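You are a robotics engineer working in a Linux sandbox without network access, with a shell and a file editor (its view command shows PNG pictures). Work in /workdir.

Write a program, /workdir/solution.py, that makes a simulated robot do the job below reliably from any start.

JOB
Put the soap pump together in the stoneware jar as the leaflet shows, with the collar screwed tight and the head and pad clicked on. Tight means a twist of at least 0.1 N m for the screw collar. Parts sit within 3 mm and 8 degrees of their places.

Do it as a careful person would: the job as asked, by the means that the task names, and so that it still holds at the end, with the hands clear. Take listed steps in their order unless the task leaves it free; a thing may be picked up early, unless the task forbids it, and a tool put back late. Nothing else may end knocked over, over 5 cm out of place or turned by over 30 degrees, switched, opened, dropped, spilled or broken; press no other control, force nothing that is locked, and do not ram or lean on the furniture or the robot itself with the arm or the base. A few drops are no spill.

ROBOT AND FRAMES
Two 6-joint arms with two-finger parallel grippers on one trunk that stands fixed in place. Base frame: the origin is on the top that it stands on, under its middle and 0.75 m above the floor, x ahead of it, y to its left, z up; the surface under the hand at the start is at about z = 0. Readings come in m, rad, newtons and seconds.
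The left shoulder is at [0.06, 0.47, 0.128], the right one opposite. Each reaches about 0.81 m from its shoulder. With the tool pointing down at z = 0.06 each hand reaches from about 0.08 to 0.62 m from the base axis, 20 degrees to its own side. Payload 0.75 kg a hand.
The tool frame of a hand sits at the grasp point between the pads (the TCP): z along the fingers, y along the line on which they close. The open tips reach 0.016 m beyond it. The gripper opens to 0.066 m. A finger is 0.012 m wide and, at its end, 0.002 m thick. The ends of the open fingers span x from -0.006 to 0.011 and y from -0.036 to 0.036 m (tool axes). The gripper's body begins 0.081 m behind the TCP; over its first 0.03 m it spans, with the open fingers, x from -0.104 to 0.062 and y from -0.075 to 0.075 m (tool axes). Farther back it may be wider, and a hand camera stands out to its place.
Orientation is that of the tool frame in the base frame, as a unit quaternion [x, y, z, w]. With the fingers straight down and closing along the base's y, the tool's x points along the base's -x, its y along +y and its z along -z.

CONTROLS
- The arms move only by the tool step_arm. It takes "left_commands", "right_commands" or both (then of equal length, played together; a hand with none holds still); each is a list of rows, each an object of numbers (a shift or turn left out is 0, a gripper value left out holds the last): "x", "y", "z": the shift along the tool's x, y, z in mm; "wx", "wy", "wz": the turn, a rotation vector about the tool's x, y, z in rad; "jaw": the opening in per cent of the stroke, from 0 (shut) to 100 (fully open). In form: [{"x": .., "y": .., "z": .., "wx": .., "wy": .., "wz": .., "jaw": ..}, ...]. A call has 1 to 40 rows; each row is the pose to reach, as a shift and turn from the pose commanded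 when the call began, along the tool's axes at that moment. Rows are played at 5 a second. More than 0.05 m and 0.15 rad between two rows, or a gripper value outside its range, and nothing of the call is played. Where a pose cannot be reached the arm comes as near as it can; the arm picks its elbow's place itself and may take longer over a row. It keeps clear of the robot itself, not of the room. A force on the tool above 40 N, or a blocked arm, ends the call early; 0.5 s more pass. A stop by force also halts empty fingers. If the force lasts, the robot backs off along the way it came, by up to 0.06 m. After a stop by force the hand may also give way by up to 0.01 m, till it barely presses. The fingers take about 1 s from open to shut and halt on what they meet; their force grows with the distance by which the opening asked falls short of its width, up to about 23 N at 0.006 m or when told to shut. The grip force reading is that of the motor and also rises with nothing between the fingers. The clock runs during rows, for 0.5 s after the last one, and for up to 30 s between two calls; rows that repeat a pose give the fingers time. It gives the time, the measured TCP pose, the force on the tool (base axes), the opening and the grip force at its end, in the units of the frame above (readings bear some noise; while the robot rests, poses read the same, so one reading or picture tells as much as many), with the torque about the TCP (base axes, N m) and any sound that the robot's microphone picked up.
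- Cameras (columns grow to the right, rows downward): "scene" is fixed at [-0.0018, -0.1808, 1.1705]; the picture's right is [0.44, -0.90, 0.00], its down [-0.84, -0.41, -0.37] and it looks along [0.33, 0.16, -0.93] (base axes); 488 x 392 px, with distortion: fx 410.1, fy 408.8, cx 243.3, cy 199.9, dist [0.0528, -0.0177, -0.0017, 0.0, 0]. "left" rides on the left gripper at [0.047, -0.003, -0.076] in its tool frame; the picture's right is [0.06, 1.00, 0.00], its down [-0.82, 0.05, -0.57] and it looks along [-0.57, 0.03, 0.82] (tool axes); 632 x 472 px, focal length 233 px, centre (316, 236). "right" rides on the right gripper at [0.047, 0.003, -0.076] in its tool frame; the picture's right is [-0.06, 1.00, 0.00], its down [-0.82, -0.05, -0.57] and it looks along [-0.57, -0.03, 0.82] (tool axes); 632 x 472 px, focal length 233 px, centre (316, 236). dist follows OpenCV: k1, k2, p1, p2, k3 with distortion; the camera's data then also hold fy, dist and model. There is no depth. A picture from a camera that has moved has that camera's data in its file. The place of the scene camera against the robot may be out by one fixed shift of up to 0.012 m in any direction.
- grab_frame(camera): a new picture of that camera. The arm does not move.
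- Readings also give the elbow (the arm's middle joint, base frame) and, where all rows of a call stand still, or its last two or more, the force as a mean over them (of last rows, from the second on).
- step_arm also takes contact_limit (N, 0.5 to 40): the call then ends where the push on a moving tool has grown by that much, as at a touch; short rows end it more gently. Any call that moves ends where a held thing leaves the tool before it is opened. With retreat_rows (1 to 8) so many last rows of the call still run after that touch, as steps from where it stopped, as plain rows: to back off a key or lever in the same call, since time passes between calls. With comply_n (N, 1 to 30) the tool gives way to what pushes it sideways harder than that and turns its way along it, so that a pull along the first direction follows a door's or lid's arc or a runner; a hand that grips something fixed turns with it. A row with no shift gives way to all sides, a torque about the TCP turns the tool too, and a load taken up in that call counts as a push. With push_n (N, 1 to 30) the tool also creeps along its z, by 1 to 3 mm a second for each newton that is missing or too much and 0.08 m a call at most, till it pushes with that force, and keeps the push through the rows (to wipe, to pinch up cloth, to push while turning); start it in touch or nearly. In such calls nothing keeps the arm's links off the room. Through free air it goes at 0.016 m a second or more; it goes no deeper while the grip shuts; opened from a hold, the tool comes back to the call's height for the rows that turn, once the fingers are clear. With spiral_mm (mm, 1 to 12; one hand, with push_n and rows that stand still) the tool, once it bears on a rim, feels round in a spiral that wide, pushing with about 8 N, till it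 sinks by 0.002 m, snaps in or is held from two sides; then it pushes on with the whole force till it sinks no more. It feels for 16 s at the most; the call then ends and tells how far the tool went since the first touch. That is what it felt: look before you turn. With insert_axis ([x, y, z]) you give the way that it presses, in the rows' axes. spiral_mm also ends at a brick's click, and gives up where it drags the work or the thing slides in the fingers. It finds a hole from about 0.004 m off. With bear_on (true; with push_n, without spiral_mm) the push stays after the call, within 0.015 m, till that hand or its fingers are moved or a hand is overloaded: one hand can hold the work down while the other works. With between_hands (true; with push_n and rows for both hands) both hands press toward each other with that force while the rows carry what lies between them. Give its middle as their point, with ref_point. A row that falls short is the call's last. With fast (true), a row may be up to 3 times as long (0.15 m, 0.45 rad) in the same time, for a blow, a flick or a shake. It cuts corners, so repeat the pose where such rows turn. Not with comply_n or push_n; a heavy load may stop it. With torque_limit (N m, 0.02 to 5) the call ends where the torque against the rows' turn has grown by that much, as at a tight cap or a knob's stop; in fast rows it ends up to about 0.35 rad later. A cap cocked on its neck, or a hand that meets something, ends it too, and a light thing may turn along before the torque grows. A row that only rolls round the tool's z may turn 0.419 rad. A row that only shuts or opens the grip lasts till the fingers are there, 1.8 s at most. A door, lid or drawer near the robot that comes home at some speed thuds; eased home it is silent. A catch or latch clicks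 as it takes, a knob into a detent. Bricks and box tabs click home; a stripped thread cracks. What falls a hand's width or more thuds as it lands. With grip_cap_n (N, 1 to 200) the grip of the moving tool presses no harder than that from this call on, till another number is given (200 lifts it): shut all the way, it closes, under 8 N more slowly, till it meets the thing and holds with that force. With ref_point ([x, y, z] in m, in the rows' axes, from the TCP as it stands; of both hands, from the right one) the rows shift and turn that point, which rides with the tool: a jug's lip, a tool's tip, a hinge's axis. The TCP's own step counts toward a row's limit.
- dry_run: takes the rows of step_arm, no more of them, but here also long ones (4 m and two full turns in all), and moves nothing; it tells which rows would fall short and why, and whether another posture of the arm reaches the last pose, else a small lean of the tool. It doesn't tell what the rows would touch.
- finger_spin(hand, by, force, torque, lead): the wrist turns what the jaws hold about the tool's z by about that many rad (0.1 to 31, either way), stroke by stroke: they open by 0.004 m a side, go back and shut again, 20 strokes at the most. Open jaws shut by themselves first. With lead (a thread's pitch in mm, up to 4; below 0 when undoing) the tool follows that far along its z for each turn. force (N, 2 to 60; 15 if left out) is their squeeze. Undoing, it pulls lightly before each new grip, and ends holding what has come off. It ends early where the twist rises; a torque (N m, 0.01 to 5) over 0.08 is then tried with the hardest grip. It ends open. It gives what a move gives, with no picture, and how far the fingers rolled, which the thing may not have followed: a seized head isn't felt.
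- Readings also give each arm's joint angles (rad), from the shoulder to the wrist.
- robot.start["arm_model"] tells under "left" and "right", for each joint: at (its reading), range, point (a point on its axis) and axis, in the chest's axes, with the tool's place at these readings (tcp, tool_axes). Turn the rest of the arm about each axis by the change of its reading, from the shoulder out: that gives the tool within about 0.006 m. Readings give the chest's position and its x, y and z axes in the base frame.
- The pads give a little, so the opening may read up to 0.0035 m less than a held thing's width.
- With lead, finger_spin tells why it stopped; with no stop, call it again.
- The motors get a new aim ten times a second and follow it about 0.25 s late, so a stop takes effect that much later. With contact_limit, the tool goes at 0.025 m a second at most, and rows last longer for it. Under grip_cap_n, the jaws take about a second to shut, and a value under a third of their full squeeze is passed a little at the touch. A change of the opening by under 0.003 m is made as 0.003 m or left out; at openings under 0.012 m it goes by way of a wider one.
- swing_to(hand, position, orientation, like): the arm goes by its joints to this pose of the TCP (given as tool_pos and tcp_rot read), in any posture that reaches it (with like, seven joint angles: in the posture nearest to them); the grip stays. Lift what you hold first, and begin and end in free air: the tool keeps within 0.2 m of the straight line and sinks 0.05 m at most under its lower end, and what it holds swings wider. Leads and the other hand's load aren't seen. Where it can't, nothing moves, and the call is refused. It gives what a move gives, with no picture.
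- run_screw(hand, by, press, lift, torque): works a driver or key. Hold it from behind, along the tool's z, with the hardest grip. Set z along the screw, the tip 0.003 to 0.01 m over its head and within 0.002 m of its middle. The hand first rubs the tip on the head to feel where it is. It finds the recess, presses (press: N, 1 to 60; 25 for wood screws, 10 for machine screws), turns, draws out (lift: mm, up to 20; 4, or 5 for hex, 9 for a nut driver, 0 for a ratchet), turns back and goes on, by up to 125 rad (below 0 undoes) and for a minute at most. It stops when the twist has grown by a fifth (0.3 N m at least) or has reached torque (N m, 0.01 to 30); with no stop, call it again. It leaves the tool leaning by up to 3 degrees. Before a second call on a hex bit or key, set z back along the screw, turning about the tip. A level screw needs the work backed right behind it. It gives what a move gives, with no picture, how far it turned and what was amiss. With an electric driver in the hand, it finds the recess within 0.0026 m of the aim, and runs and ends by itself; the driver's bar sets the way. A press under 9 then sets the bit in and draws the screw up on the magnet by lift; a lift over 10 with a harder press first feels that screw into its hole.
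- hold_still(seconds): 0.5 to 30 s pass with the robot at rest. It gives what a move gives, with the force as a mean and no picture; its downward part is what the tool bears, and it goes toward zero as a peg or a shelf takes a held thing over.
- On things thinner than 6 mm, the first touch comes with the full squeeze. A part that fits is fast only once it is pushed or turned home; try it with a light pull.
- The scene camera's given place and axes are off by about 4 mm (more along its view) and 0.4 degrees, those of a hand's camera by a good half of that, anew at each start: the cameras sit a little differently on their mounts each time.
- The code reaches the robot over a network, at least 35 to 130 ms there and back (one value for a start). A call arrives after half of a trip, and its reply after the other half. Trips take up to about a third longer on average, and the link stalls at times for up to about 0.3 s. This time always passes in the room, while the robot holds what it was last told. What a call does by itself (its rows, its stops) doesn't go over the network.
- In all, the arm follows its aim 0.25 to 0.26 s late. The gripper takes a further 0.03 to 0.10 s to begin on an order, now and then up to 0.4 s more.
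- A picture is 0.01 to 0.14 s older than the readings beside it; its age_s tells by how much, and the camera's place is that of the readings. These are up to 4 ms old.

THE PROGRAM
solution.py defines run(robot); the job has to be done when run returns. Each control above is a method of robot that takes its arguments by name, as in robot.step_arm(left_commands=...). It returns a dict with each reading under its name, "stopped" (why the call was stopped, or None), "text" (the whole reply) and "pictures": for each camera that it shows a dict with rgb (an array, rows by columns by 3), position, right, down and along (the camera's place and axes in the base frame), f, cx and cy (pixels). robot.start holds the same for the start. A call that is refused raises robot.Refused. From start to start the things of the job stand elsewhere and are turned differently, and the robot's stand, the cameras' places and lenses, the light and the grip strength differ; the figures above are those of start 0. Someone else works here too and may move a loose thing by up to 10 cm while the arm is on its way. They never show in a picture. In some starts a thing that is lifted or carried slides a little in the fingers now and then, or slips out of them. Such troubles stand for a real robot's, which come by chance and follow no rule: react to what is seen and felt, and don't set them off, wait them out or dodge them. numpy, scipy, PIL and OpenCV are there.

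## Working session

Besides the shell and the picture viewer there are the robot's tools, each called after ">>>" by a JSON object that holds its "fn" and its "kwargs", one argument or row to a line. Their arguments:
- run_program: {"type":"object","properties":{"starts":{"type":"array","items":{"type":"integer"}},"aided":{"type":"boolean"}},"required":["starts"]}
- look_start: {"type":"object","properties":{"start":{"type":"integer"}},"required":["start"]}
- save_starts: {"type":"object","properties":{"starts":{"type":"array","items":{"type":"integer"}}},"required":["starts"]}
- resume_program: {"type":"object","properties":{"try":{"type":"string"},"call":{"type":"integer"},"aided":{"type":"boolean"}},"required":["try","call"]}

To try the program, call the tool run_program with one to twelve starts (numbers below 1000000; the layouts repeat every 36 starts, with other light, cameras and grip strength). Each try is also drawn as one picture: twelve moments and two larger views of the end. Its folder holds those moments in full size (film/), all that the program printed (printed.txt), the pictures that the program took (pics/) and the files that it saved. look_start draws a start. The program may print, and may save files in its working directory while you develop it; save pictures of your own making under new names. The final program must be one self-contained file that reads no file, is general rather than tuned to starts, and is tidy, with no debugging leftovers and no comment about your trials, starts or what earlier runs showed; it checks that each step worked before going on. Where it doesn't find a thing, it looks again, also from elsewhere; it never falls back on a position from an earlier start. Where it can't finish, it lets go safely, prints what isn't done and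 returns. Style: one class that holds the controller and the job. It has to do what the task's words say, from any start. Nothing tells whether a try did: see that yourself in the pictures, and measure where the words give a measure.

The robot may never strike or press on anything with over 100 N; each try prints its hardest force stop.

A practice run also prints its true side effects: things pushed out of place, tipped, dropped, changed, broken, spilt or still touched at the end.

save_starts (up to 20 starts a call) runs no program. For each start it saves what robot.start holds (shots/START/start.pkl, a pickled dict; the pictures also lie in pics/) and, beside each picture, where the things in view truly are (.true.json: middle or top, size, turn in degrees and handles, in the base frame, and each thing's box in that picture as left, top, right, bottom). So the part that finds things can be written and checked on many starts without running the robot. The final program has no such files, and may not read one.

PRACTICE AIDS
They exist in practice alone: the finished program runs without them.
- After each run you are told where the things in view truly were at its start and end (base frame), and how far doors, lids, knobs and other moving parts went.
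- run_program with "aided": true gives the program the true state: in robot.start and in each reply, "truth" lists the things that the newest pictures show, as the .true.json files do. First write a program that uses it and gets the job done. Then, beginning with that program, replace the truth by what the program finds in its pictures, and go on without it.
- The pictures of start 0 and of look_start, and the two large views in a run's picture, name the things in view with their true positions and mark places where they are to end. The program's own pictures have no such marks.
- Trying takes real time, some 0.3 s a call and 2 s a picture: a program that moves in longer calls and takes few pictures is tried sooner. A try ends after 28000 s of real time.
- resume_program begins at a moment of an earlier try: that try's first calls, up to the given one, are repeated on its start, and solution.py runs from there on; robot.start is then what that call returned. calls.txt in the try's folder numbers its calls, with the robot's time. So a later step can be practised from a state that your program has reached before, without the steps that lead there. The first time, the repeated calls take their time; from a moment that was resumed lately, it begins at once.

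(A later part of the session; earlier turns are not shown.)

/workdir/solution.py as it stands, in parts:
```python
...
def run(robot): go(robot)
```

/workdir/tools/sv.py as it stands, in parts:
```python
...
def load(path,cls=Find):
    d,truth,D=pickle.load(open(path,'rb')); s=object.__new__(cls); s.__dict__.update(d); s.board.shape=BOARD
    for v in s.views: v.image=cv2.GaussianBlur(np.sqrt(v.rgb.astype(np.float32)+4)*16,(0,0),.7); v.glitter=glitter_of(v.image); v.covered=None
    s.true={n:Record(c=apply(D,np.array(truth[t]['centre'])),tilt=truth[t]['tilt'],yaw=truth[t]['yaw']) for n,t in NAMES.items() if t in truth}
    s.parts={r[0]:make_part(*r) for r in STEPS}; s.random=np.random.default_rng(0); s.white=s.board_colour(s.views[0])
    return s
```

```bash
cd /workdir; sed -n 260,500p src/job.py; cat src/dev.py; cat src/devlib.py; cat tools/ed.py tools/lg.sh tools/stub.py
```

```text
    def upright_tool(self, part, point, turn=0):
        """The handiest upright tool pose with its TCP at a point that can also turn so far.

        The fingers keep clear of a tab or spout, and close along the slope of a part that sits askew."""
        yaws = angles(15)
        if part.keyed or tilt(part.T) > .05:
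            across = heading(part.T) if part.keyed else np.arctan2(part.T[0, 2], -part.T[1, 2])
            yaws = across + np.r_[-.4, 0, .4, np.pi - .4, np.pi, np.pi + .4]
        tools = np.array([[pose(point + UP * height) @ turned(yaw) @ TOOL_DOWN for yaw in yaws] for height in (.02, 0)])
        costs = self.reach_costs(tools)
        costs[np.abs(np.nan_to_num(self.joints_for(tools[1]))[:, 5] + turn) > self.limits[5, 1] - .1] = np.inf
        if np.isinf(costs.min()):
            raise RuntimeError('the %s is out of reach' % part.name)
        return tools[1, costs.argmin()]

    def press(self, part):
        """Press the part home with the finger tips, harder and harder until it clicks or sits."""
        opening, height = part.press
        tool = self.upright_tool(part, apply(part.T, UP * height)) @ pose(-TIP)
        seat = max(self.over_jar(part.seat + height)[2, 3], self.mouth_of(part)[2] if part.base == 'barrel' else 0)
        self.jaw = opening / FULL_OPENING * 100
        self.travel(raised(tool, part.height - height + .01))
        self.move(raised(tool, 2.5 * MM), MM)
        self.follow(self.line_to(tool), free=False)
        for force in np.arange(1, 40, 3.5):
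            q = self.joints_for(raised(tool, (self.tool - tool)[2, 3]), self.q)
            aim = q - self.lag[1] - self.chain(q).jacobian[2] * force / JOINT_STIFFNESS
            going = self.send(list(np.linspace(self.aim, aim, 4)[1:]) + [aim] * 2)
            home = self.clicks > part.clicks if part.snaps else self.push > 12 and apply(self.tool, TIP)[2] < seat + 1.8 * MM
            if home or not going or self.push > (part.force or 12) + 3 * part.pressed:
                break
        part.T, part.pressed = raised(part.T, min((self.tool - tool)[2, 3], 0)), part.pressed + 1
        self.withdraw(raised(tool, (self.tool - tool)[2, 3]))

    def take_on_axis(self, part, tool):
        """Close the fingers on a part on the jar, with the wrist's roll axis along the part's."""
        self.move(tool, .7 * MM)
        self.set_jaw(0)
        if not self.holds(part):
            raise RuntimeError('the fingers missed the %s' % part.name)

    def rolling(self, way, pitch=0):
        """Aim at which the wrist's last joint just begins to turn one way, and its change for each rad, sinking by a pitch."""
        sinking = self.joints_for(raised(self.tool, -pitch / 2 / np.pi), self.q) - self.q
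        return self.q - np.r_[self.lag.mean(0)[:5], self.lag[int(way > 0), 5]], sinking + (0, 0, 0, 0, 0, way)

    def screw(self, part):
        """Turn the collar down in strokes of small steps, until the twist has clearly risen over that of running free."""
        opening, free = self.opening_for(part) + 4 * MM, []
        self.jaw = opening / FULL_OPENING * 100
        for stroke in range(4):
            q = self.joints_for(self.upright_tool(part, np.r_[self.jar.T[:2, 3], part.T[2, 3] + .014 + TIP[2]]))
            q[5] = 2.6
            if not stroke:
                self.travel(raised(self.chain(q).tool, .055))
                free = [*self.twists_along(.15 * np.arange(1, 5))]
            q[5] = 2.4
            self.follow([q] if stroke else self.line_to(self.chain(q).tool))
            self.take_on_axis(part, self.chain(q).tool)
            rest, step = self.rolling(-1, THREAD_PITCH)
            angle, rises = 0, 0
            while angle < 4.7 + rises and rises < 2:
                angle += .05 if rises else .2
                twist = self.twist_at(rest + step * angle)
                rises = rises + 1 if twist > np.median(free) + TIGHT_TWIST else 0
                free += [twist] * (not rises)
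            part.T, part.tight = raised(part.T, -angle * THREAD_PITCH / 2 / np.pi), rises > 0
            part.T[2, 3] = max(part.T[2, 3], self.over_jar(part.seat)[2, 3])
            self.relax()
            self.set_jaw(opening)
            if part.tight:
                break
        self.doubt[42:, 42:] += np.eye(2) * (2 * MM) ** 2
        self.withdraw(self.tool)

    def twist_at(self, aim):
        """Turn on to an aim; gives the torque that then acts against turning clockwise."""
        if not self.send(self.spaced([aim])):
            raise RuntimeError('the wrist was stopped: %s' % self.reading['stopped'])
        return self.reading['left_ft_torque'][2]

    def twists_along(self, turns):
        rest, step = self.rolling(-1)
        return [self.twist_at(rest + step * turn) for turn in turns]

    def turn_to_front(self, part):
        """Take the sleeve or the head from above and turn it to the jar's front."""
        angle, opening = wrapped(self.front - heading(part.T)), self.opening_for(part)
        tool = self.upright_tool(part, apply(part.T, UP * (min(part.height, .028) - .009 + TIP[2])), angle)
        self.jaw = opening / FULL_OPENING * 100
        self.travel(raised(tool, max(self.mouth_of(part)[2], apply(part.T, UP * part.height)[2]) + .01 - apply(tool, TIP)[2]))
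        self.take_on_axis(part, tool)
        start, (rest, step) = self.q[5], self.rolling(np.sign(angle))
        self.send(self.spaced([rest + step * abs(angle)]) + [rest + step * abs(angle)])
        part.T = part.T @ turned(self.q[5] - start)
        self.relax()
        self.set_jaw(opening)
        self.withdraw(self.tool)

    # ------------------------------------------------------------ checking

    def inspect(self, part):
        """Look at the part on the jar from two sides and note its pose; tells whether it is there."""
        seat = pose(np.r_[self.base_of(part).T[:2, 3], self.over_jar(part.seat)[2, 3]]) @ turned(heading(part.T))
        views = [self.look()]
        views.append(self.look_at(self.mouth_of(part), .04, (0.,)) if part.sunk else self.look_at(apply(seat, UP * part.height), .04, (.6, -.6)))
        self.check_jar(views[1])
        starts = [raised(seat, rise) for rise in np.linspace(0, np.clip((part.T - seat)[2, 3], 0, .06), 4)]
        if part.sunk:
            starts = [raised(seat, (self.mouth_of(part) - seat[:3, 3])[2] - part.height + rise) for rise in (2 * MM, 8 * MM, 14 * MM)]
        lean = min(MM / part.height, .05)
        guess = best_of(self.match(part, T, views, (.5 * MM, .5 * MM, 2.5 * MM), (lean, lean, .1), (6, 3, 2), False) for T in starts)
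        shown = guess.edges > .35 and guess.contrast > .12 and guess.edges + guess.contrast > .62
        if part.sunk and not (shown and apply(guess.T, UP * part.height)[2] > self.mouth_of(part)[2] and part.press is not None):
            bore = self.bore_profile(views[1])
            if not (part.on_jar or np.abs(bore - self.bore).max() > .15):
                return False
            part.T, self.bore = seat, bore
            return True
        if shown:
            part.T = guess.T
        return shown

    def finish(self, part):
        """Do the next thing that the part needs after it is set on the jar; tells whether it needed nothing more."""
        rise = part.T[2, 3] - self.over_jar(part.seat)[2, 3]
        if part.snaps:
            home = self.clicks > part.clicks or part.pressed > 1 and rise < 1.2 * MM
        else:
            home = rise < 2.5 * MM and (not part.force or part.pressed > (tilt(part.T) > .07))
        if part.keyed and abs(wrapped(self.front - heading(part.T))) > np.radians(4):
            self.turn_to_front(part)
        elif part.name == 'collar' and not (home and part.tight):
            self.screw(part)
        elif not home:
            self.press(part)
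        else:
            return True
        return False

    # ------------------------------------------------------------ the job

    def begin(self):
        """Find the board and the jar, calibrate the arm by them, and find the parts."""
        scene = self.find_board(make_view(self.robot.start['pictures']['scene']))
        self.board, self.jar = Record(name='board', shape=BOARD, T=scene.board.T), Record(name='jar', shape=JAR, T=scene.jar.T, height=.118)
        first = make_view(self.robot.start['pictures']['left'])
        self.given_mount, first.opening = inv(self.chain(self.q, False).tool) @ first.T, self.opening
        self.mount = self.find_mount(first)
        self.swing(self.best_overview(0)[1])
        self.white = self.board_colour(self.look())
        for _ in range(6):
            with suppress(RuntimeError):
                self.check_jar(self.survey())
        for part in sorted(self.parts.values(), key=lambda part: part.colour in ('black', 'steel')):
            with suppress(RuntimeError):
                self.locate(part, 4)

    def assemble(self, part):
        """Build one part in, going back as far as need be whenever something goes wrong."""
        for _ in range(8):
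            try:
                if part.keyed and self.front is None:
                    self.find_front()
                if part.name == 'tube' and self.bore is None:
                    self.bore = self.bore_profile(self.look_at(self.mouth_of(part), .04, (0.,)))
                if not part.on_jar and not self.held:
                    self.fetch(part)
                if self.held:
                    self.put_on(part)
                for _ in range(5):
                    if not (self.inspect(part) or self.inspect(part)):
                        part.on_jar, part.since = False, self.looks - 2
                        self.locate(part)
                        raise RuntimeError('the %s fell off' % part.name)
                    if self.finish(part):
                        return
                raise RuntimeError('the %s is not home' % part.name)
            except (RuntimeError, ValueError, self.robot.Refused) as trouble:
                print('Trying again, as %s.' % trouble)
                with suppress(RuntimeError, ValueError, self.robot.Refused):
                    self.recover(part)
        raise RuntimeError('the %s could not be built in' % part.name)

    def recover(self, part):
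        """Get clear after a step went wrong; a part that has left the fingers is sought on the jar first if it was near."""
        self.send([self.aim] * 4)
        if self.held and self.holds(part):
            self.follow(self.way_up(self.q, self.tool[2, 3] + .05))
            part.tries += 1
            if part.tries % 3 == 0:
                self.put_away()
            return
        lost, self.held = self.held, None
        if lost:
            part.T, part.since = self.tool @ part.grip, self.looks
        if self.opening < self.opening_for(part) and (lost or self.jaw == 0):
            self.set_jaw(max(self.opening + 8 * MM, self.opening_for(part)))
        self.withdraw(self.tool)
        if lost:
            part.on_jar = np.linalg.norm((part.T - self.jar.T)[:2, 3]) < .04 and self.inspect(part)
            if not part.on_jar:
                self.locate(part)

    def leave(self):
        """Set down whatever is in the hand and lift the hand clear."""
        if self.held:
            with suppress(RuntimeError, ValueError):
                self.put_away()
        self.follow(self.way_up(self.q, .3))

    def run(self):
        todo = list(self.parts.values())
        try:
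            self.begin()
            while todo:
                self.assemble(todo[0])
                todo.pop(0)
            print('The soap pump is put together.')
        except (RuntimeError, ValueError, self.robot.Refused) as trouble:
            print('Not done, as %s. Still to be built in: %s.' % (trouble, ', '.join(part.name for part in todo)))
        with suppress(RuntimeError, ValueError, self.robot.Refused):
            self.leave()
"""Development harness: wraps the job class with logging, picture crops and checkpoints."""
import pickle,time,os,sys,traceback,json
from job import *
import job as J
from devlib import crop,sheet,NAMES
np.set_printoptions(precision=1,suppress=True,linewidth=200)
LOG=open('log.txt','w') if os.getcwd().count('/runs/') else sys.stdout
def P(*a): print(*a,file=LOG,flush=True)
class Rec:
    def __init__(s,robot,n=0): s.r=robot; s.start=robot.start; s.Refused=robot.Refused; s.n=n; s.truth={}; s.tt(robot.start); s.t=0; s.spent={}
    def tt(s,r):
        for t in r.get('truth') or []: s.truth[t['name']]=t
    def __getattr__(s,k):
        def f(**a):
            s.n+=1; t0=time.time(); r=getattr(s.r,k)(**a); s.spent[k]=s.spent.get(k,0)+time.time()-t0; s.tt(r); s.t=r.get('time',s.t)
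            L=[l for l in r['text'].split('\n') if l and not l.startswith(('time','left_','right_','chest','left joints','right joints','stops so far'))]
            if k!='grab_frame' and (L or r.get('stopped')): P('     [%d %s]'%(s.n,k),[l[:130] for l in L])
            return r
        return f
def deg(a): return np.round(np.degrees(a)).astype(int)
class Dev(Job):
    ims=[]; verbose=False
    def __init__(s,robot): super().__init__(Rec(robot))
    def rel(s,T): return (T[:3,3]-s.jar.T[:3,3])*1e3
    def tru(s,p):
        t=s.robot.truth.get(NAMES[p.name]); j=s.robot.truth.get('stoneware jar')
        if not t: return ''
        return 'TRUE c%s foot %.0f tilt %s yaw %s'%((np.array(t['centre'][:2])-(j['centre'][:2] if j else 0))*1e3,t['foot_top_z'][0]*1e3-7,t['tilt'],t['yaw'])
    def pic(s,v,things,c,half,text): s.ims.append(crop(v,things,c,half,260,text,s.built()+[s.board]))
    def calibrate(s,v):
        super().calibrate(v)
        if v.support<.4 or v.surprise>25: P('     cal %.2f %.0f'%(v.support,v.surprise))
    def locate(s,p,*a,**k):
        n=s.looks; t=time.time(); super().locate(p,*a,**k); P('  located',p.name,s.rel(p.T),'tilt',deg(tilt(p.T)),'looks +%d %.0fs'%(s.looks-n,time.time()-t),s.tru(p))
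    def search(s,p):
        g=super().search(p); P('     search',p.name,' '.join('%d+%d=%d'%(f.edges*100,f.contrast*100,f.score*100) for f in g[:4])); return g
    def match(s,*a,**k):
        s.last=super().match(*a,**k); return s.last
    def confirm(s,p,v):
        T=p.T; ok=super().confirm(p,v); P('  confirm',p.name,ok,(apply(p.T,p.middle)-apply(T,p.middle))*1e3,'tilt',deg(tilt(p.T)),'%.2f+%.2f'%(s.last.edges,s.last.contrast))
        s.pic(v,[p],apply(p.T,p.middle),max(.03,p.height*.7),p.name+' hover'); return ok
    def plan_grasp(s,p):
        h,r=super().plan_grasp(p); P('  plan',p.name,'lean',deg(np.pi-tilt(h))*int(np.sign(h[2,0]+1e-9)),'slant',deg(np.pi-tilt(p.T@h)),'STAGE' if r is not None else ''); return h,r
    def grasp(s,p,h):
        try: super().grasp(p,h)
        finally: P('  grasp gap %.1f'%(s.opening*1e3),offset(p.grip,inv(h))[:3]*1e3 if p.grip is not None else '','call',s.robot.n)
    def fit_held(s,v):
        p=s.held; g=p.grip; super().fit_held(v); f=fit(variant(p,v.tool@p.grip),[v],[1e-6]*6,s.built(),(2,),2)
        P('  in hand',offset(p.grip,g)[:3]*1e3,deg(offset(p.grip,g)[3:]),'%.2f'%f.score); s.v=v
    def lead_in(s,p,*a):
        b=s.base_of(p); P('  mouth',(s.mouth_of(p)-s.jar.T[:3,3])*1e3,'%.2f'%getattr(b,'score',0),'call',s.robot.n)
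        s.pic(s.v,[variant(p,s.v.tool@p.grip),b],s.mouth_of(p)+UP*.01,.045,p.name+' over'); s.trace=[]
        try: return super().lead_in(p,*a)
        finally: P('  led',' '.join(s.trace)); s.trace=None
    trace=None
    def follow(s,path,free=True):
        super().follow(path,free)
        if s.trace is not None:
            d=((s.tool@s.held.grip)[:3,3]-s.mouth_of(s.held))*1e3; g=((s.chain(path[-1]).tool@s.held.grip)[:3,3]-s.mouth_of(s.held))*1e3
            s.trace.append('(%.1f %.1f)'%tuple(d[:2]) if free else '%.0f/%.0f'%(-d[2],-g[2]))
    def twist_at(s,aim):
        v,s.verbose=s.verbose,False; r=super().twist_at(aim); s.verbose=v; s.tw.append('%d/%d'%(r*100,(s.q[5]-aim[5])*1e3)); return r
    tw=[]
    def shove(s,p,f,lead):
        s.shoving=p
        try: return super().shove(p,f,lead)
        finally: s.shoving=None
    shoving=None
    def relax(s):
        super().relax()
        if s.verbose and s.robot.truth:
            s.robot.grab_frame(camera='scene'); j=s.robot.truth['stoneware jar']; P('     jar',j['centre'][:2],j['yaw'])
    goal=None
    def read_label(s,v):
        r=super().read_label(v); P('     label',deg(r.bearing),'%.2f'%r.score); return r
    def bore_profile(s,v):
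        r=super().bore_profile(v); P('     bore',np.round(r*100).astype(int),'' if s.bore is None else '%.2f'%np.abs(r-s.bore).max()); return r
    def recover(s,p):
        P('!! TROUBLE call',s.robot.n,traceback.format_exc().strip().split('\n')[-1],'<',[l.split()[-1] for l in traceback.format_exc().split('\n') if l.startswith('  File') and 'dev.py' not in l][1:],s.tru(p)); s.save('trouble%d'%s.robot.n)
        try: return super().recover(p)
        except Exception: P('!! in recover',traceback.format_exc().strip().split('\n')[-1]); raise
    def send(s,aims):
        r=super().send(aims)
        if s.verbose and s.tw: P('     twist',' '.join(s.tw)); s.tw.clear()
        if s.shoving: s.trace.append('%.0f@%.0fN'%(s.depth_of(s.shoving)*1e3,s.push))
        elif s.verbose=='press': s.pr.append('%.1f@%.0f'%((apply(s.tool,TIP)-s.jar.T[:3,3])[2]*1e3,s.push))
        if s.robot.t>2000: raise KeyboardInterrupt('time')
        return r
    def loud(s,name,p):
        P('  '+name,p.name,'call',s.robot.n); s.verbose=name; s.pr=[]
        try: return getattr(super(),name)(p)
        finally:
            s.verbose=False
            if s.pr: P('     ',' '.join(s.pr))
    def press(s,p): return s.loud('press',p)
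    def screw(s,p): return s.loud('screw',p)
    def turn_to_front(s,p): return s.loud('turn_to_front',p)
    def inspect(s,p):
        r=super().inspect(p); v=s.views[-1]
        if p.T is not None and s.views[1:]:
            m=super().match(p,p.T,s.views[-2:],0,0,(2,),False)
            P('  inspect',p.name,r,s.rel(p.T),'tilt',deg(tilt(p.T)),'yaw',deg(heading(p.T)) if p.keyed else '','%.2f+%.2f n%d'%(m.edges,m.contrast,m.seen),s.tru(p))
        else: P('  inspect',p.name,r,s.tru(p))
        s.pic(v,[p] if p.T is not None else [],apply(s.over_jar(p.seat),UP*p.height) if p.name not in('tube','ball','spring') else s.mouth_of(p),.022 if p.name in('tube','ball','spring') else .035,p.name+' set'); return r
    def find_front(s):
        r=super().find_front(); P('  front',deg(s.front),'TRUE',s.robot.truth.get('stoneware jar',{}).get('yaw')); s.save('front'); return r
    def assemble(s,p):
        P('>>',p.name,'call',s.robot.n,'t=%.0f'%s.robot.t,'real %.0f'%(time.time()-s.t0)); super().assemble(p); s.save(p.name)
    def begin(s):
        super().begin(); s.save('begin')
    def save(s,name):
        d={k:v for k,v in s.__dict__.items() if k not in('robot','views','v','last')}
        d['views']=[Record(**{k:x for k,x in vars(v).items() if k not in('image','glitter')}) for v in s.views]
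        d['parts']={n:{k:x for k,x in vars(p).items() if k not in('holds','fouls','shape','outline')} for n,p in s.parts.items()}; d['held']=s.held and s.held.name
        pickle.dump((s.robot.n,d,s.robot.truth),open(f'ck_{name}.pkl','wb')); P('== ck',name,s.robot.n)
    def done(s):
        for i in range(0,len(s.ims),24): sheet(s.ims[i:i+24],'sheet%d.png'%(i//24),6)
def restore(path,robot=None,cls=Dev):
    n,d,t=pickle.load(open(path,'rb')); s=object.__new__(cls); s.__dict__.update(d); s.t0=time.time()
    if robot: s.robot=Rec(robot,n); s.robot.truth.update(t)
    else: s.robot=Record(truth=t,n=n)
    s.parts={r[0]:make_part(*r) for r in STEPS}
    for n,p in s.parts.items():
        for k in('T','grip','since','on_jar','pressed','tries','clicks','tight'):
            if k in d['parts'][n]: setattr(p,k,d['parts'][n][k])
    s.held=s.parts.get(d['held']); s.bore=d.get('bore'); s.clicks=d.get('clicks',0)
    for v in s.views: v.load=getattr(v,'load',[])
    for v in s.views: v.image=cv2.GaussianBlur(np.sqrt(v.rgb.astype(np.float32)+4)*16,(0,0),.7); v.glitter=glitter_of(v.image)
    return s
def go(robot,ck=None,only=None,again=None):
    s=restore(ck,robot) if ck else Dev(robot); s.t0=time.time()
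    try:
        if not ck: s.begin()
        for p in s.parts.values():
            if (not p.on_jar or p.name==again) and (only is None or p.name in only): s.assemble(p)
        s.leave(); P('ALL DONE')
    except BaseException: P(traceback.format_exc()[-600:]); s.save('fail')
    finally: P('end call',s.robot.n,'real %.0f cpu %.0f'%(time.time()-s.t0,time.process_time()),{k:round(v) for k,v in s.robot.spent.items()}); s.done()
import pickle,time,os,sys
from geom import *
np.set_printoptions(precision=1,suppress=True,linewidth=200)
NAMES=dict(seal='neck seal',barrel='pump barrel',tube='dip tube',ball='valve ball',spring='pump spring',piston='piston',guide='guide ring',collar='screw collar',sleeve='lock sleeve',head='spout head',pad='thumb pad')
class Rec:
    """robot wrapper which counts and logs calls"""
    def __init__(s,robot,n=0): s.r=robot; s.start=robot.start; s.Refused=robot.Refused; s.n=n; s.log=[]; s.truth={}; s.tt(robot.start)
    def tt(s,r):
        for t in r.get('truth') or []: s.truth[t['name']]=t
    def __getattr__(s,k):
        def f(**a):
            s.n+=1; r=getattr(s.r,k)(**a); s.tt(r); s.log.append((s.n,k,a,{x:y for x,y in r.items() if x not in('pictures','truth')}))
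            L=[l for l in r['text'].split('\n') if not l.startswith(('time','left_','right_','chest','left joints','right joints','stops so far'))]
            if k!='grab_frame' and (L or r.get('stopped')): print('   [%d %s]'%(s.n,k),r.get('stopped'),L)
            return r
        return f
def checkpoint(job,name):
    d={k:v for k,v in job.__dict__.items() if k not in('robot','views')}; d['views']=job.views[-3:]
    pickle.dump((job.robot.n,d,job.robot.truth),open(f'ck_{name}.pkl','wb')); print('== checkpoint',name,'call',job.robot.n)
def restore(cls,robot,path):
    n,d,t=pickle.load(open(path,'rb')); j=object.__new__(cls); j.__dict__.update(d); j.robot=Rec(robot,n); j.robot.truth.update(t); j.ims=[]
    import parts
    for k,p in j.parts.items(): p.shape=parts.SHAPES[k]
    return j
def crop(v,things,c,half,size=450,text='',more=()):
    u=project(v,np.array(c)); h=half/np.linalg.norm(c-v.T[:3,3])*v.f; s=size/(2*h)
    M=np.array([[s,0,size/2-s*u[0]],[0,s,size/2-s*u[1]]]); im=cv2.warpAffine(v.rgb,M,(size,size),flags=cv2.INTER_CUBIC)
    im=np.clip((im/255.)**.65*255*1.1,0,255).astype(np.uint8)
    for t in things:
        for p in visible_edges(v,t,[o for o in [*things,*more] if o is not t]+v.hand).pixels: cv2.circle(im,tuple(np.round(M@[*p,1]).astype(int)),1,(255,0,255),-1)
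    cv2.putText(im,text,(4,16),0,.55,(255,255,0),1); return im
def sheet(ims,path,cols=4):
    ims=list(ims)
    if not ims: return
    while len(ims)%cols: ims.append(ims[0]*0)
    cv2.imwrite(path,np.vstack([np.hstack(ims[i:i+cols]) for i in range(0,len(ims),cols)])[...,::-1])
def sub(path,a,b,cnt=1):
    t=open(path).read(); assert a in t,(path,a); open(path,'w').write(t.replace(a,b,cnt))
def cut(path,start,end,new):
    t=open(path).read(); i=t.index(start); j=t.index(end,i) if end else len(t); open(path,'w').write(t[:i]+new+t[j:])
G,Pp,A,F,J,D=['/workdir/src/%s.py'%n for n in('geom','parts','arm','find','job','dev')]
#!/bin/bash
# condensed log: only what is unusual, plus head/pad/collar
grep -v "^== \|^  located.*looks +0\|^  mouth\|^  in hand\|^     bore\|^  grasp gap\|^     search" $1/log.txt | sed 's/stopped in row.*at \(4.\) N.*/STOP \1/; s/ TRUE / T /; s/  */ /g' | cut -c1-${2:-170}
import sys; sys.path.insert(0,'/workdir/src')
from dev import go
def run(robot): go(robot)
```

```bash
cd /workdir; cat > tools/build.py <<'E'
"""Concatenate src/*.py into one solution file: python tools/build.py [out]"""
import sys,re
S='/workdir/src/'
def after(n): return open(S+n+'.py').read().split('#--\n',1)[1].rstrip('\n')+'\n'
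t=open(S+'geom.py').read().rstrip('\n')+'\n\n\n'+after('parts')
t+='\n\n# ---------------------------------------------------------------- the controller\n\nclass PumpBuilder:\n    """Calibrates the left arm by its hand camera, finds the parts and builds them into the jar one by one."""\n\n'
t+=after('arm')+'\n'+after('find')+'\n'+after('job')+'\n\ndef run(robot):\n    PumpBuilder(robot).run()\n'
out=sys.argv[1] if len(sys.argv)>1 else '/workdir/solution.py'
open(out,'w').write(t); compile(t,out,'exec'); print(out,t.count('\n'),'lines')
E
python tools/build.py /workdir/final_candidate.py; python -m pyflakes final_candidate.py 2>&1 | head; bash tools/lg.sh runs/026_start5 220 | sed -n '/>> guide/,$p'
```

```text
/workdir/final_candidate.py 1545 lines
python3.13: No module named pyflakes
>> guide call 414 t=857 real 1409
 plan guide lean 0 slant 3 
 confirm guide True [ 0.3 0.2 -0.3] tilt 0 0.53+0.79
 led (-1.0 0.5) (-0.4 -0.2) 3/4 10/9 14/14 18/19 23/24 29/29 33/34 39/39 43/44 47/48
 inspect guide True [ 0.9 -0.8 121.1] tilt 1 yaw 0.51+0.56 n276 T c[ 1. -1.] foot 121 tilt 0 yaw -66.0
>> collar call 439 t=908 real 1550
 plan collar lean 0 slant 2 
 confirm collar True [ 0.6 0.1 -0.5] tilt 0 0.60+0.76
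 led (-0.0 -0.3) (0.6 -0.3) 4/4 8/9 12/14 19/19 24/24 28/29 34/34 39/39 44/44 49/49 52/54 58/58
!! TROUBLE call 474 RuntimeError: the jar had to be found again < ['inspect', 'check_jar'] T c[-1. 2.] foot 111 tilt 8 yaw -81.0
 inspect collar True [ 0.2 -0.8 114. ] tilt 7 yaw 0.39+0.39 n159 T c[-1. 2.] foot 111 tilt 8 yaw -81.0
 screw collar call 480
 twist 4/7 2/4 9/6 9/9
 twist 8/11 7/9 5/9 3/8 5/0 5/5 7/7 5/9 5/4 6/6 4/6 5/8 7/12 10/5 6/4 5/7 7/10 9/6 6/10 9/8 6/5 7/3 14/11 12/14
 jar [0.331, 0.218] -90.0
 twist 7/6 11/7 12/9 10/8 12/7 10/11 10/13 9/10 10/6 6/8 10/9 9/5 9/10 6/5 5/5 6/0 11/8 7/9 10/5 7/8 11/9 3/8 5/9 6/6
 jar [0.328, 0.218] -96.0
 twist 11/5 12/2 13/8 8/4 8/0 8/5 9/7 10/7 9/8 7/9 8/10 9/6 9/9 10/4 10/10 9/0 11/8 8/9 5/7 8/2 8/5 8/6 9/6 14/6
 jar [0.317, 0.211] -169.0
 twist 9/6 7/3 11/4 10/9 5/6 6/8 6/5 7/3 11/4 7/3 6/4 6/0 7/3 10/4 6/1 7/3 9/4 10/4 6/0 7/5 13/4 4/5 7/8 7/3
 jar [0.337, 0.218] 88.0
!! TROUBLE call 626 RuntimeError: the jar had to be found again < ['inspect', 'check_jar'] T c[0. 0.] foot 107 tilt 0 yaw 78.0
 inspect collar True [ 0. -0.1 106.3] tilt 2 yaw 0.62+0.40 n211 T c[0. 0.] foot 107 tilt 0 yaw 78.0
 screw collar call 631
 twist 10/1 8/2 10/3 2/0
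 twist 9/6 7/0 7/2 9/6 8/5 8/0 4/5 5/5 6/4 8/2 9/4 9/3 11/0 13/3 17/6 19/4 28/10 28/7
 jar [0.334, 0.212] 47.0
!! TROUBLE call 670 RuntimeError: the jar had to be found again < ['inspect', 'check_jar'] T c[0. 0.] foot 105 tilt 0 yaw -119.0
 inspect collar True [ 0.5 0.1 105.5] tilt 1 yaw 0.56+0.39 n212 T c[0. 0.] foot 105 tilt 0 yaw -119.0
>> sleeve call 675 t=1309 real 2729
 label 179 0.42
 label 133 0.24
 label 257 0.17
 label 126 0.29
 label 287 0.38
 label 77 0.21
 label 307 0.52
 label 317 0.88
 front 317 T 47.0
 plan sleeve lean -30 slant 27 
 confirm sleeve True [ 1.3 -0.5 -0.2] tilt 0 0.64+0.59
 led (0.5 2.0) (0.8 1.0) (0.3 0.9) (-1.2 -0.5) (1.1 0.4) (0.1 0.3) -0/4 0/9 (1.1 1.6) (-0.6 0.9) 1/3 8/8 12/13 18/18 25/23 28/28
 inspect sleeve True [ -0.3 -0.5 140. ] tilt 1 yaw -47 0.62+0.53 n194 T c[ 3. -4.] foot 140 tilt 0 yaw 43.0
>> head call 733 t=1500 real 2971
 plan head lean -75 slant 27 
 confirm head True [-1. 0.1 -0.6] tilt 89 0.44+0.66
 cal 0.00 0
 led (-0.8 1.2) (-0.8 0.3) (-0.2 -0.0) -0/4 0/9 (0.0 1.2) (0.3 0.8) 0/3 0/8 (-1.1 0.1) (0.0 -0.8) -0/3 5/8 7/11 9/14 11/17 11@12N 11@-1N
 inspect head True [ 0.5 -0.9 159.9] tilt 5 yaw -40 0.44+0.52 n354 T c[ 15. -15.] foot 158 tilt 6 yaw 49.0
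 press head call 768
 [774 step_arm] ['heard: snap']
 201.9@2 191.5@2 190.7@5 187.8@2 184.4@11 179.8@11 200.4@-3
 inspect head True [ -0.3 -1.7 155. ] tilt 1 yaw -39 0.45+0.38 n393 T c[ 14. -14.] foot 154 tilt 2 yaw 50.0
>> pad call 778 t=1602 real 3314
 plan pad lean 0 slant 2 
 confirm pad True [-0.2 -0.4 -0.6] tilt 0 0.63+0.71
 led (-1.6 -1.5) (-1.3 -0.2) (0.7 -0.9) (-0.1 -0.4) 3/2
 inspect pad True [ 0.4 -2.5 184. ] tilt 3 yaw 0.59+0.69 n278 T c[ 0. -3.] foot 183 tilt 2 yaw -73.0
 press pad call 800
 [808 step_arm] ['heard: snap']
 205.3@2 196.4@1 196.3@2 192.7@-0 191.2@10 190.4@15 190.0@20 188.8@26 194.6@-2
 inspect pad True [ 0.7 -1.2 181.3] tilt 1 yaw 0.61+0.65 n230 T c[ 0. -1.] foot 181 tilt 1 yaw -73.0
ALL DONE
end call 813 real 3448 cpu 97 {'swing_to': 3, 'grab_frame': 80, 'step_arm': 3264}
```

```bash
cd /workdir; for r in 025_start1 025_start29 026_start5 026_start12; do echo "#### $r"; bash tools/lg.sh runs/$r 200 | sed -n '/>> seal/,/>> tube/p' | grep -v "plan\|confirm"; done | head -120
```

```text
#### 025_start1
>> seal call 17 t=56 real 93
 led (-0.3 -1.5) (-0.4 -0.2) (-0.7 1.2) (1.4 0.6) (0.5 0.3) (-0.9 1.0) 2/4 3/5 4/8
 inspect seal True [ 0.4 -0.5 114.7] tilt 1 yaw 0.61+0.60 n422 T c[0. 0.] foot 114 tilt 1 yaw -97.0
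 press seal call 43
 tip [ 0.3 -0.2 135.1] F [ 0.1 -1.3 3.4] tz -0.06 q5 -1.06 gap 30.1
 tip [ -0. 0.6 123.4] F [ 2.6 -0.5 2.6] tz -0.03 q5 -1.06 gap 30.1
 tip [ 0.1 0.7 119.5] F [-1.7 3.1 6.6] tz -0.05 q5 -1.05 gap 30.1
 tip [ 0.5 0.6 119.4] F [ 2.7 -0.3 18.9] tz -0.07 q5 -1.05 gap 30.1
 tip [ 0.9 0.1 138.9] F [ 0. -0.3 -3.3] tz 0.05 q5 -1.05 gap 30.1
 inspect seal True [ 0. -0.1 114.6] tilt 1 yaw 0.55+0.56 n470 T c[0. 0.] foot 114 tilt 0 yaw -97.0
 press seal call 52
 tip [ -0.4 -0.5 134.8] F [0.3 1.1 1.6] tz -0.07 q5 -2.63 gap 30.1
 tip [ -0.4 -0.7 127.6] F [ 3.6 -1.8 10.8] tz -0.05 q5 -2.63 gap 29.8
 tip [ -0.5 -0.6 127.6] F [ 3.2 -2.3 13. ] tz -0.02 q5 -2.63 gap 29.8
 tip [ -1.3 -0.2 124.2] F [ 0. -0.1 12.5] tz -0.10 q5 -2.63 gap 29.8
 tip [ -1.2 -0.2 123.3] F [-0.1 -0.2 19.4] tz -0.03 q5 -2.63 gap 29.8
 tip [ 0.6 -0.2 145.9] F [ 1.2 -1.3 -1.6] tz 0.08 q5 -2.63 gap 30.1
 inspect seal True [ -0.7 0.4 110.5] tilt 2 yaw 0.61+0.55 n429 T c[0. 0.] foot 110 tilt 0 yaw -96.0
>> barrel call 62 t=187 real 262
 led (-0.2 -0.4) (0.5 -0.1) 3/4 10/9 15/14 16/19 16/24 (1.1 0.1) (-0.1 0.5) 16/19 16/24 (0.8 -0.1) (0.4 -0.0) 16/19 16/24 (0.2 -0.2) (-0.5 0.8) 17/19 25/24 30/29 35/34 39/39 44/44 49/49 54/54 56/56
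 inspect barrel True [-0.6 -0. 62.2] tilt 1 yaw 0.64+0.53 n268 T c[0. 1.] foot 62 tilt 1 yaw -144.0
 press barrel call 101
 tip [ -0.1 1.1 136.3] F [ 0. -0.4 1.7] tz 0.00 q5 -1.05 gap 26.9
 tip [ -0.1 0.7 127.7] F [-0.8 0.7 3.8] tz -0.02 q5 -1.06 gap 27.2
 tip [ -0.1 0.8 127.5] F [ 3.1 -1.2 17.3] tz -0.03 q5 -1.06 gap 27.2
 tip [ -0.1 0.8 127.4] F [ 1.6 -0.9 24.3] tz -0.02 q5 -1.06 gap 27.2
 tip [ -0.1 0.8 127.4] F [ 2.8 0. 33.6] tz -0.04 q5 -1.06 gap 27.2
 [109 step_arm] STOP 41
 tip [ -0.1 0.7 127.6] F [ 1.4 -1.9 4.5] tz 0.01 q5 -1.06 gap 27.2
 tip [ 1. -0.4 158.1] F [ 0. -0.8 -3.4] tz 0.08 q5 -1.06 gap 26.9
 inspect barrel True [-0.2 -0.2 62.6] tilt 0 yaw 0.63+0.56 n253 T c[0. 1.] foot 62 tilt 0 yaw -144.0
>> tube call 113 t=281 real 483
#### 025_start29
>> seal call 28 t=159 real 194
 led (0.4 0.2) (-0.8 -0.1) (-0.9 0.0) (-0.3 -0.6) (-0.3 -0.3) 3/4 3/5 4/8
 inspect seal True [ 0.3 -0.3 114.7] tilt 3 yaw 0.65+0.57 n397 T c[0. 0.] foot 113 tilt 2 yaw 22.0
 press seal call 53
 tip [ 0.3 0.7 133.5] F [-2.1 2.1 0.9] tz 0.06 q5 2.68 gap 30.0
 tip [ 0.2 0.3 127.5] F [ 1.5 -0.1 4.7] tz -0.02 q5 2.69 gap 29.9
 tip [ 0.4 0.2 126.3] F [ 1.1 -0.4 11.9] tz -0.07 q5 2.69 gap 30.0
 tip [ 0.1 0.2 123.1] F [ 2.1 0.1 12.7] tz -0.06 q5 2.69 gap 30.0
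 tip [ 0. 0.2 122.7] F [ 0.1 0.8 20.8] tz -0.02 q5 2.68 gap 30.0
 tip [ 0.1 -0.5 141.8] F [-0.3 -0.3 -3.2] tz 0.04 q5 2.68 gap 30.0
 inspect seal True [ 0.1 -0. 110.6] tilt 1 yaw 0.65+0.51 n430 T c[0. 0.] foot 110 tilt 0 yaw 22.0
>> barrel call 63 t=246 real 311
 led (-0.2 -0.6) (-0.3 -0.1) 5/4 9/9 13/14 19/19 24/24 29/29 34/34 39/39 44/44 49/49 54/54 56/56
 inspect barrel True [-0.3 -0.6 62.3] tilt 1 yaw 0.66+0.49 n262 T c[0. 0.] foot 62 tilt 0 yaw -102.0
 press barrel call 90
 tip [ -1.3 0.3 136.5] F [-0.7 0. 1.7] tz -0.05 q5 -0.97 gap 27.0
 tip [ -0.1 0.9 127.3] F [ 1.2 0.1 10. ] tz -0.02 q5 -0.97 gap 26.9
 tip [ -0.1 0.7 127.2] F [-1.3 1.4 15.4] tz -0.05 q5 -0.96 gap 26.9
 tip [ -0.1 0.8 127.1] F [-1.8 1.9 24.5] tz 0.08 q5 -0.96 gap 26.9
 tip [ -0.1 0.6 127. ] F [-1.1 2. 32.9] tz -0.08 q5 -0.96 gap 26.9
 tip [ -0.4 1. 146.7] F [ 0.5 -0.8 -3.1] tz 0.01 q5 -0.96 gap 27.0
 inspect barrel True [-0.1 -0.4 62.4] tilt 0 yaw 0.66+0.36 n249 T c[0. 0.] foot 62 tilt 0 yaw -102.0
>> tube call 100 t=325 real 441
#### 026_start5
>> seal call 15 t=43 real 77
 led (-0.4 -0.6) (-0.3 -0.9) (-0.2 -0.5) 1/4 2/7 2/10 (-0.3 0.3) 2/4 3/7
 inspect seal True [ 0.6 0. 116. ] tilt 3 yaw 0.63+0.51 n427 T c[ 0. -1.] foot 115 tilt 2 yaw -64.0
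 press seal call 40
 138.2@2 130.0@2 128.1@3 125.8@1 124.6@7 122.9@13 141.4@-2
 inspect seal True [ 0.2 -0.1 113.2] tilt 1 yaw 0.57+0.54 n424 T c[ 0. -1.] foot 113 tilt 0 yaw -64.0
 press seal call 50
 135.7@2 127.4@2 124.6@2 123.3@2 122.9@11 122.8@15 142.2@-3
 inspect seal True [ 0.2 -0.4 113.1] tilt 2 yaw 0.56+0.55 n419 T c[ 0. -1.] foot 113 tilt 0 yaw -64.0
 press seal call 60
 134.3@2 127.0@2 125.5@0 122.5@1 122.2@12 121.5@16 140.1@-3
 inspect seal True [ 0.3 -0. 112.6] tilt 1 yaw 0.59+0.49 n420 T c[ 0. -1.] foot 112 tilt 1 yaw -64.0
 press seal call 70
 134.1@2 126.7@2 122.7@1 122.2@4 117.6@3 115.3@16 135.3@-3
 inspect seal True [ 0.4 -0.3 112.1] tilt 1 yaw 0.54+0.51 n428 T c[0. 0.] foot 112 tilt 0 yaw -64.0
>> barrel call 80 t=208 real 314
 led (-1.1 -0.2) (-1.3 0.4) 5/4 9/9 13/14 16/19 26/24 29/29 34/34 40/39 44/44 49/49 53/54 55/56
 inspect barrel True [ 0.8 0.4 64. ] tilt 1 yaw 0.52+0.51 n257 T c[0. 1.] foot 63 tilt 2 yaw -122.0
 press barrel call 108
 138.3@2 131.0@3 128.5@1 126.2@1 123.5@9 123.5@16 142.1@-3
 inspect barrel True [ 0.1 -0.6 62.4] tilt 1 yaw 0.56+0.30 n228 T c[0. 0.] foot 62 tilt 0 yaw -122.0
>> tube call 118 t=284 real 451
#### 026_start12
>> seal call 34 t=201 real 257
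 led (-0.7 -0.3) (-0.2 -0.6) (-0.1 -0.3) 2/4 5/7
 inspect seal True [ -0.5 -0.5 114.3] tilt 2 yaw 0.74+0.57 n391 T c[0. 0.] foot 113 tilt 1 yaw -87.0
 press seal call 54
 135.9@2 128.2@2 126.3@5 126.0@6 125.1@8 122.9@13 142.1@-4
 inspect seal True [ -0.3 0.1 110.9] tilt 1 yaw 0.71+0.53 n425 T c[-1. 0.] foot 110 tilt 0 yaw -87.0
>> barrel call 64 t=273 real 373
 led (-0.2 1.1) (-0.1 0.8) 5/4 10/9 16/14 19/19 24/24 30/29 36/34 37/39 43/44 49/49 55/54
 inspect barrel True [-1.3 -0.4 62.4] tilt 1 yaw 0.77+0.47 n258 T c[-1. 0.] foot 62 tilt 0 yaw -50.0
 press barrel call 91
 135.6@3 128.6@1 127.0@6 126.9@4 126.9@9 126.8@15 146.7@-4
 inspect barrel True [-0.1 -0.3 62.4] tilt 0 yaw 0.73+0.52 n250 T c[-1. 0.] foot 62 tilt 0 yaw -50.0
>> tube call 101 t=347 real 520
```

```bash
cd /workdir; for r in 025_start1 025_start29; do echo "#### $r"; sed -n '/>> collar/,/>> sleeve/p' runs/$r/log.txt | cut -c1-220; done; python - <<'E'
import pickle,sys
sys.path.insert(0,'src')
import geom
n,d,t=pickle.load(open('runs/026_start5/ck_trouble474.pkl','rb'))
for k in('screw collar','stoneware jar','neck seal','pump barrel','piston','guide ring'): print(t[k])
E
```

```text
#### 025_start1
>> collar call 256 t=594 real 935
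  plan collar lean 0 slant 2 
  confirm collar False [ 1.7 -0.3 -0.5] tilt 0 0.05+0.00
     search collar 30+44=39 30+43=39 37+26=38 35+36=35
     search collar 64+52=80 30+43=39 30+43=39 37+24=36
  located collar [ -30.8 -154.4    0.9] tilt 2 looks +1 10s TRUE c[ -30. -154.] foot 0 tilt 0 yaw -116.0
  plan collar lean 0 slant 2 
  confirm collar True [ 0.7 -0.2 -0.9] tilt 0 0.66+0.69
  grasp gap 44.2 [-1.   0.   5.3] call 271
  in hand [ 0.6 -0.1 -0.5] [ 0 -1  0] 0.56
  mouth [ -1.8  -0.4 171.5] 0.52 call 274
  led (0.7 -0.9) (-0.7 -0.4) 1/4 8/9 12/14 19/19 23/24 28/29 33/34 38/39 43/44 48/49 53/54 56/58 60/61
  inspect collar True [ -0.3   0.1 111. ] tilt 0 yaw  0.68+0.59 n290 TRUE c[0. 0.] foot 112 tilt 0 yaw 14.0
  screw collar call 294
     tip [  0.2  -4.1 182.6] F [ 4.5 -4.3  1.8] tz -0.11 q5 2.60 gap 61.1
     twist 6/4 10/3 8/2 8/7
     tip [ -1.   -4.5 123.1] F [-1.2 -1.2  1.6] tz -0.10 q5 2.40 gap 61.1
     tip [  1.3  -5.1 123.8] F [-4.1  3.8  0. ] tz -0.06 q5 2.40 gap 43.2
     twist 10/5 8/10 10/7 9/11 9/8 11/6 8/9 6/3 8/5 14/11 12/12 10/9 11/15 12/11 10/10 11/9
     tip [  6.2  -0.6 121.1] F [-1.4  0.  -2.3] tz 0.02 q5 -2.40 gap 60.2
     tip [ -0.3  -3.8 123.1] F [ 3.1 -3.3  0.2] tz -0.06 q5 2.40 gap 60.2
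     tip [  0.6  -4.5 122.2] F [-3.   4.  -0.3] tz -0.14 q5 2.40 gap 43.8
     twist 11/7 14/5 6/8 8/8 6/1 7/6 11/4 8/5 9/7 7/0 8/7 7/5 5/2 7/3 8/6 10/2 10/7 9/1 12/3 8/4 4/7 9/6 12/3 10/3 12/2 10/5 11/4 9/4 12/2 8/5 13/1 13/2 10/4 9/5 9/4 8/2 7/0 7/0 9/0
     tip [  4.4   0.  119.3] F [ 0.   0.  -0.4] tz -0.02 q5 -2.28 gap 60.5
     tip [ -1.   -4.  119.8] F [ 2.8 -2.  -0.5] tz -0.06 q5 2.39 gap 60.5
     tip [  0.2  -4.  118.5] F [-3.1  3.   0.8] tz -0.05 q5 2.40 gap 43.2
     twist 6/6 7/3 28/10 28/11
     tip [ -2.7  -5.4 118.4] F [-1.   0.6 -1.1] tz -0.01 q5 1.99 gap 60.2
     tip [ -3.7  -4.3 187.7] F [ 0.3 -0.9 -2.2] tz -0.03 q5 1.99 gap 60.2
  inspect collar True [  0.5   0.6 104.2] tilt 1 yaw  0.73+0.55 n252 TRUE c[0. 0.] foot 106 tilt 0 yaw 171.0
== ck collar 378
>> sleeve call 378 t=810 real 1555
#### 025_start29
>> collar call 297 t=863 real 1081
  plan collar lean 30 slant 14 
  confirm collar True [ 0.6  0.4 -0.2] tilt 16 0.69+0.61
  grasp gap 43.6 [-0.2  0.   1.2] call 307
  in hand [ 2.6 -0.  -0.3] [0 3 0] 0.60
  mouth [ -0.7  -1.2 171.4] 0.66 call 310
  led (-0.7 0.6) (-0.2 0.7) 2/4 8/9 12/14 18/19 23/24 27/29 33/34 38/39 43/44 46/49 53/54 56/58 56/61 56/64 (-0.8 1.3) (-0.7 2.3) 54/58 54/61 (-0.7 0.5) (-0.1 1.4) 55/57 55/58 56/61 57/64
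  inspect collar True [ -0.6   0.9 114.4] tilt 9 yaw  0.72+0.65 n309 TRUE c[ 1. -1.] foot 110 tilt 9 yaw 86.0
  screw collar call 342
     tip [  1.4  -4.7 185.2] F [ 3.3 -4.1  1.8] tz 0.06 q5 2.60 gap 60.5
     twist 6/6 8/0 7/0 6/2
     tip [ -0.3  -4.  129.8] F [ 0.2 -0.2  2.8] tz -0.05 q5 2.39 gap 60.5
     tip [ -0.7  -3.6 128.6] F [ 2.3 -2.8 -0.1] tz -0.02 q5 2.40 gap 44.6
     twist 6/5 2/5 7/2 3/-2 5/0 5/2 6/3 4/1 8/1 8/2 10/2 10/6 7/5 6/3 9/6 8/5
     tip [  3.   -1.5 127.5] F [-1.5 -0.7  0. ] tz -0.03 q5 -2.40 gap 60.6
     tip [ -0.1  -2.1 125.8] F [ 3.8 -3.2  0.8] tz -0.05 q5 2.40 gap 60.6
     tip [ -0.5  -2.7 125.4] F [ 2.1 -4.   0.7] tz -0.08 q5 2.40 gap 43.4
     twist 8/5 14/7 6/6 10/4 9/4 8/5 11/2 7/2 11/5 5/0 8/2 6/6 6/8 10/2 11/10 10/4
     tip [  2.6  -0.5 122.5] F [ 0.7 -0.4  0.3] tz 0.00 q5 -2.40 gap 60.4
     tip [  1.1  -2.7 124.7] F [-0.5  0.2  0.2] tz -0.05 q5 2.39 gap 60.4
     tip [ -1.   -1.8 122.5] F [ 0.6 -1.2  2.5] tz -0.02 q5 2.40 gap 43.9
     twist 8/8 12/2 10/3 9/4 5/5 6/4 11/5 5/1 8/4 9/3 5/4 10/1 6/1 7/2 7/2 8/4 8/2 4/-1 4/2 6/0 7/0 8/0 7/1 10/0 8/0 13/-2 6/-5 7/-3 8/-4 4/-2 12/-3 12/0 8/-1 12/-2
     tip [  3.6   0.8 119.5] F [ 1.8 -2.3  0.4] tz -0.01 q5 -2.22 gap 60.9
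     tip [ -0.5  -2.2 117.7] F [-2.7  2.9 -0.6] tz -0.10 q5 2.39 gap 60.9
     tip [ -1.1  -2.5 118.7] F [ 0.9  0.2 -1.4] tz 0.12 q5 2.39 gap 43.4
     twist 14/3 23/1 28/9
     tip [ -1.6  -2.2 118.5] F [ 0.5 -0.2 -0.1] tz -0.03 q5 2.11 gap 60.4
     tip [ -1.4  -1.6 187. ] F [-0.2  0.  -2.7] tz 0.01 q5 2.11 gap 60.4
  inspect collar True [ -0.1  -0.1 105.1] tilt 0 yaw  0.73+0.50 n260 TRUE c[0. 0.] foot 105 tilt 0 yaw -29.0
== ck collar 445
>> sleeve call 445 t=1114 real 1786
{'name': 'screw collar', 'centre': [0.33, 0.22, 0.135], 'size': [0.045, 0.045, 0.027], 'yaw': -81.0, 'tilt': 8, 'foot_top_z': [0.118, 0.152]}
{'name': 'stoneware jar', 'centre': [0.331, 0.218, 0.066], 'size': [0.104, 0.104, 0.118], 'yaw': -90.0, 'tilt': 0, 'foot_top_z': [0.007, 0.125]}
{'name': 'neck seal', 'centre': [0.331, 0.218, 0.123], 'size': [0.037, 0.037, 0.012], 'yaw': -62.0, 'tilt': 0, 'foot_top_z': [0.117, 0.129]}
{'name': 'pump barrel', 'centre': [0.331, 0.218, 0.101], 'size': [0.036, 0.036, 0.064], 'yaw': -120.0, 'tilt': 0, 'foot_top_z': [0.069, 0.133]}
{'name': 'piston', 'centre': [0.331, 0.217, 0.147], 'size': [0.02, 0.02, 0.062], 'yaw': -89.0, 'tilt': 2, 'foot_top_z': [0.116, 0.179]}
{'name': 'guide ring', 'centre': [0.331, 0.218, 0.138], 'size': [0.032, 0.032, 0.019], 'yaw': -58.0, 'tilt': 0, 'foot_top_z': [0.128, 0.147]}
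```

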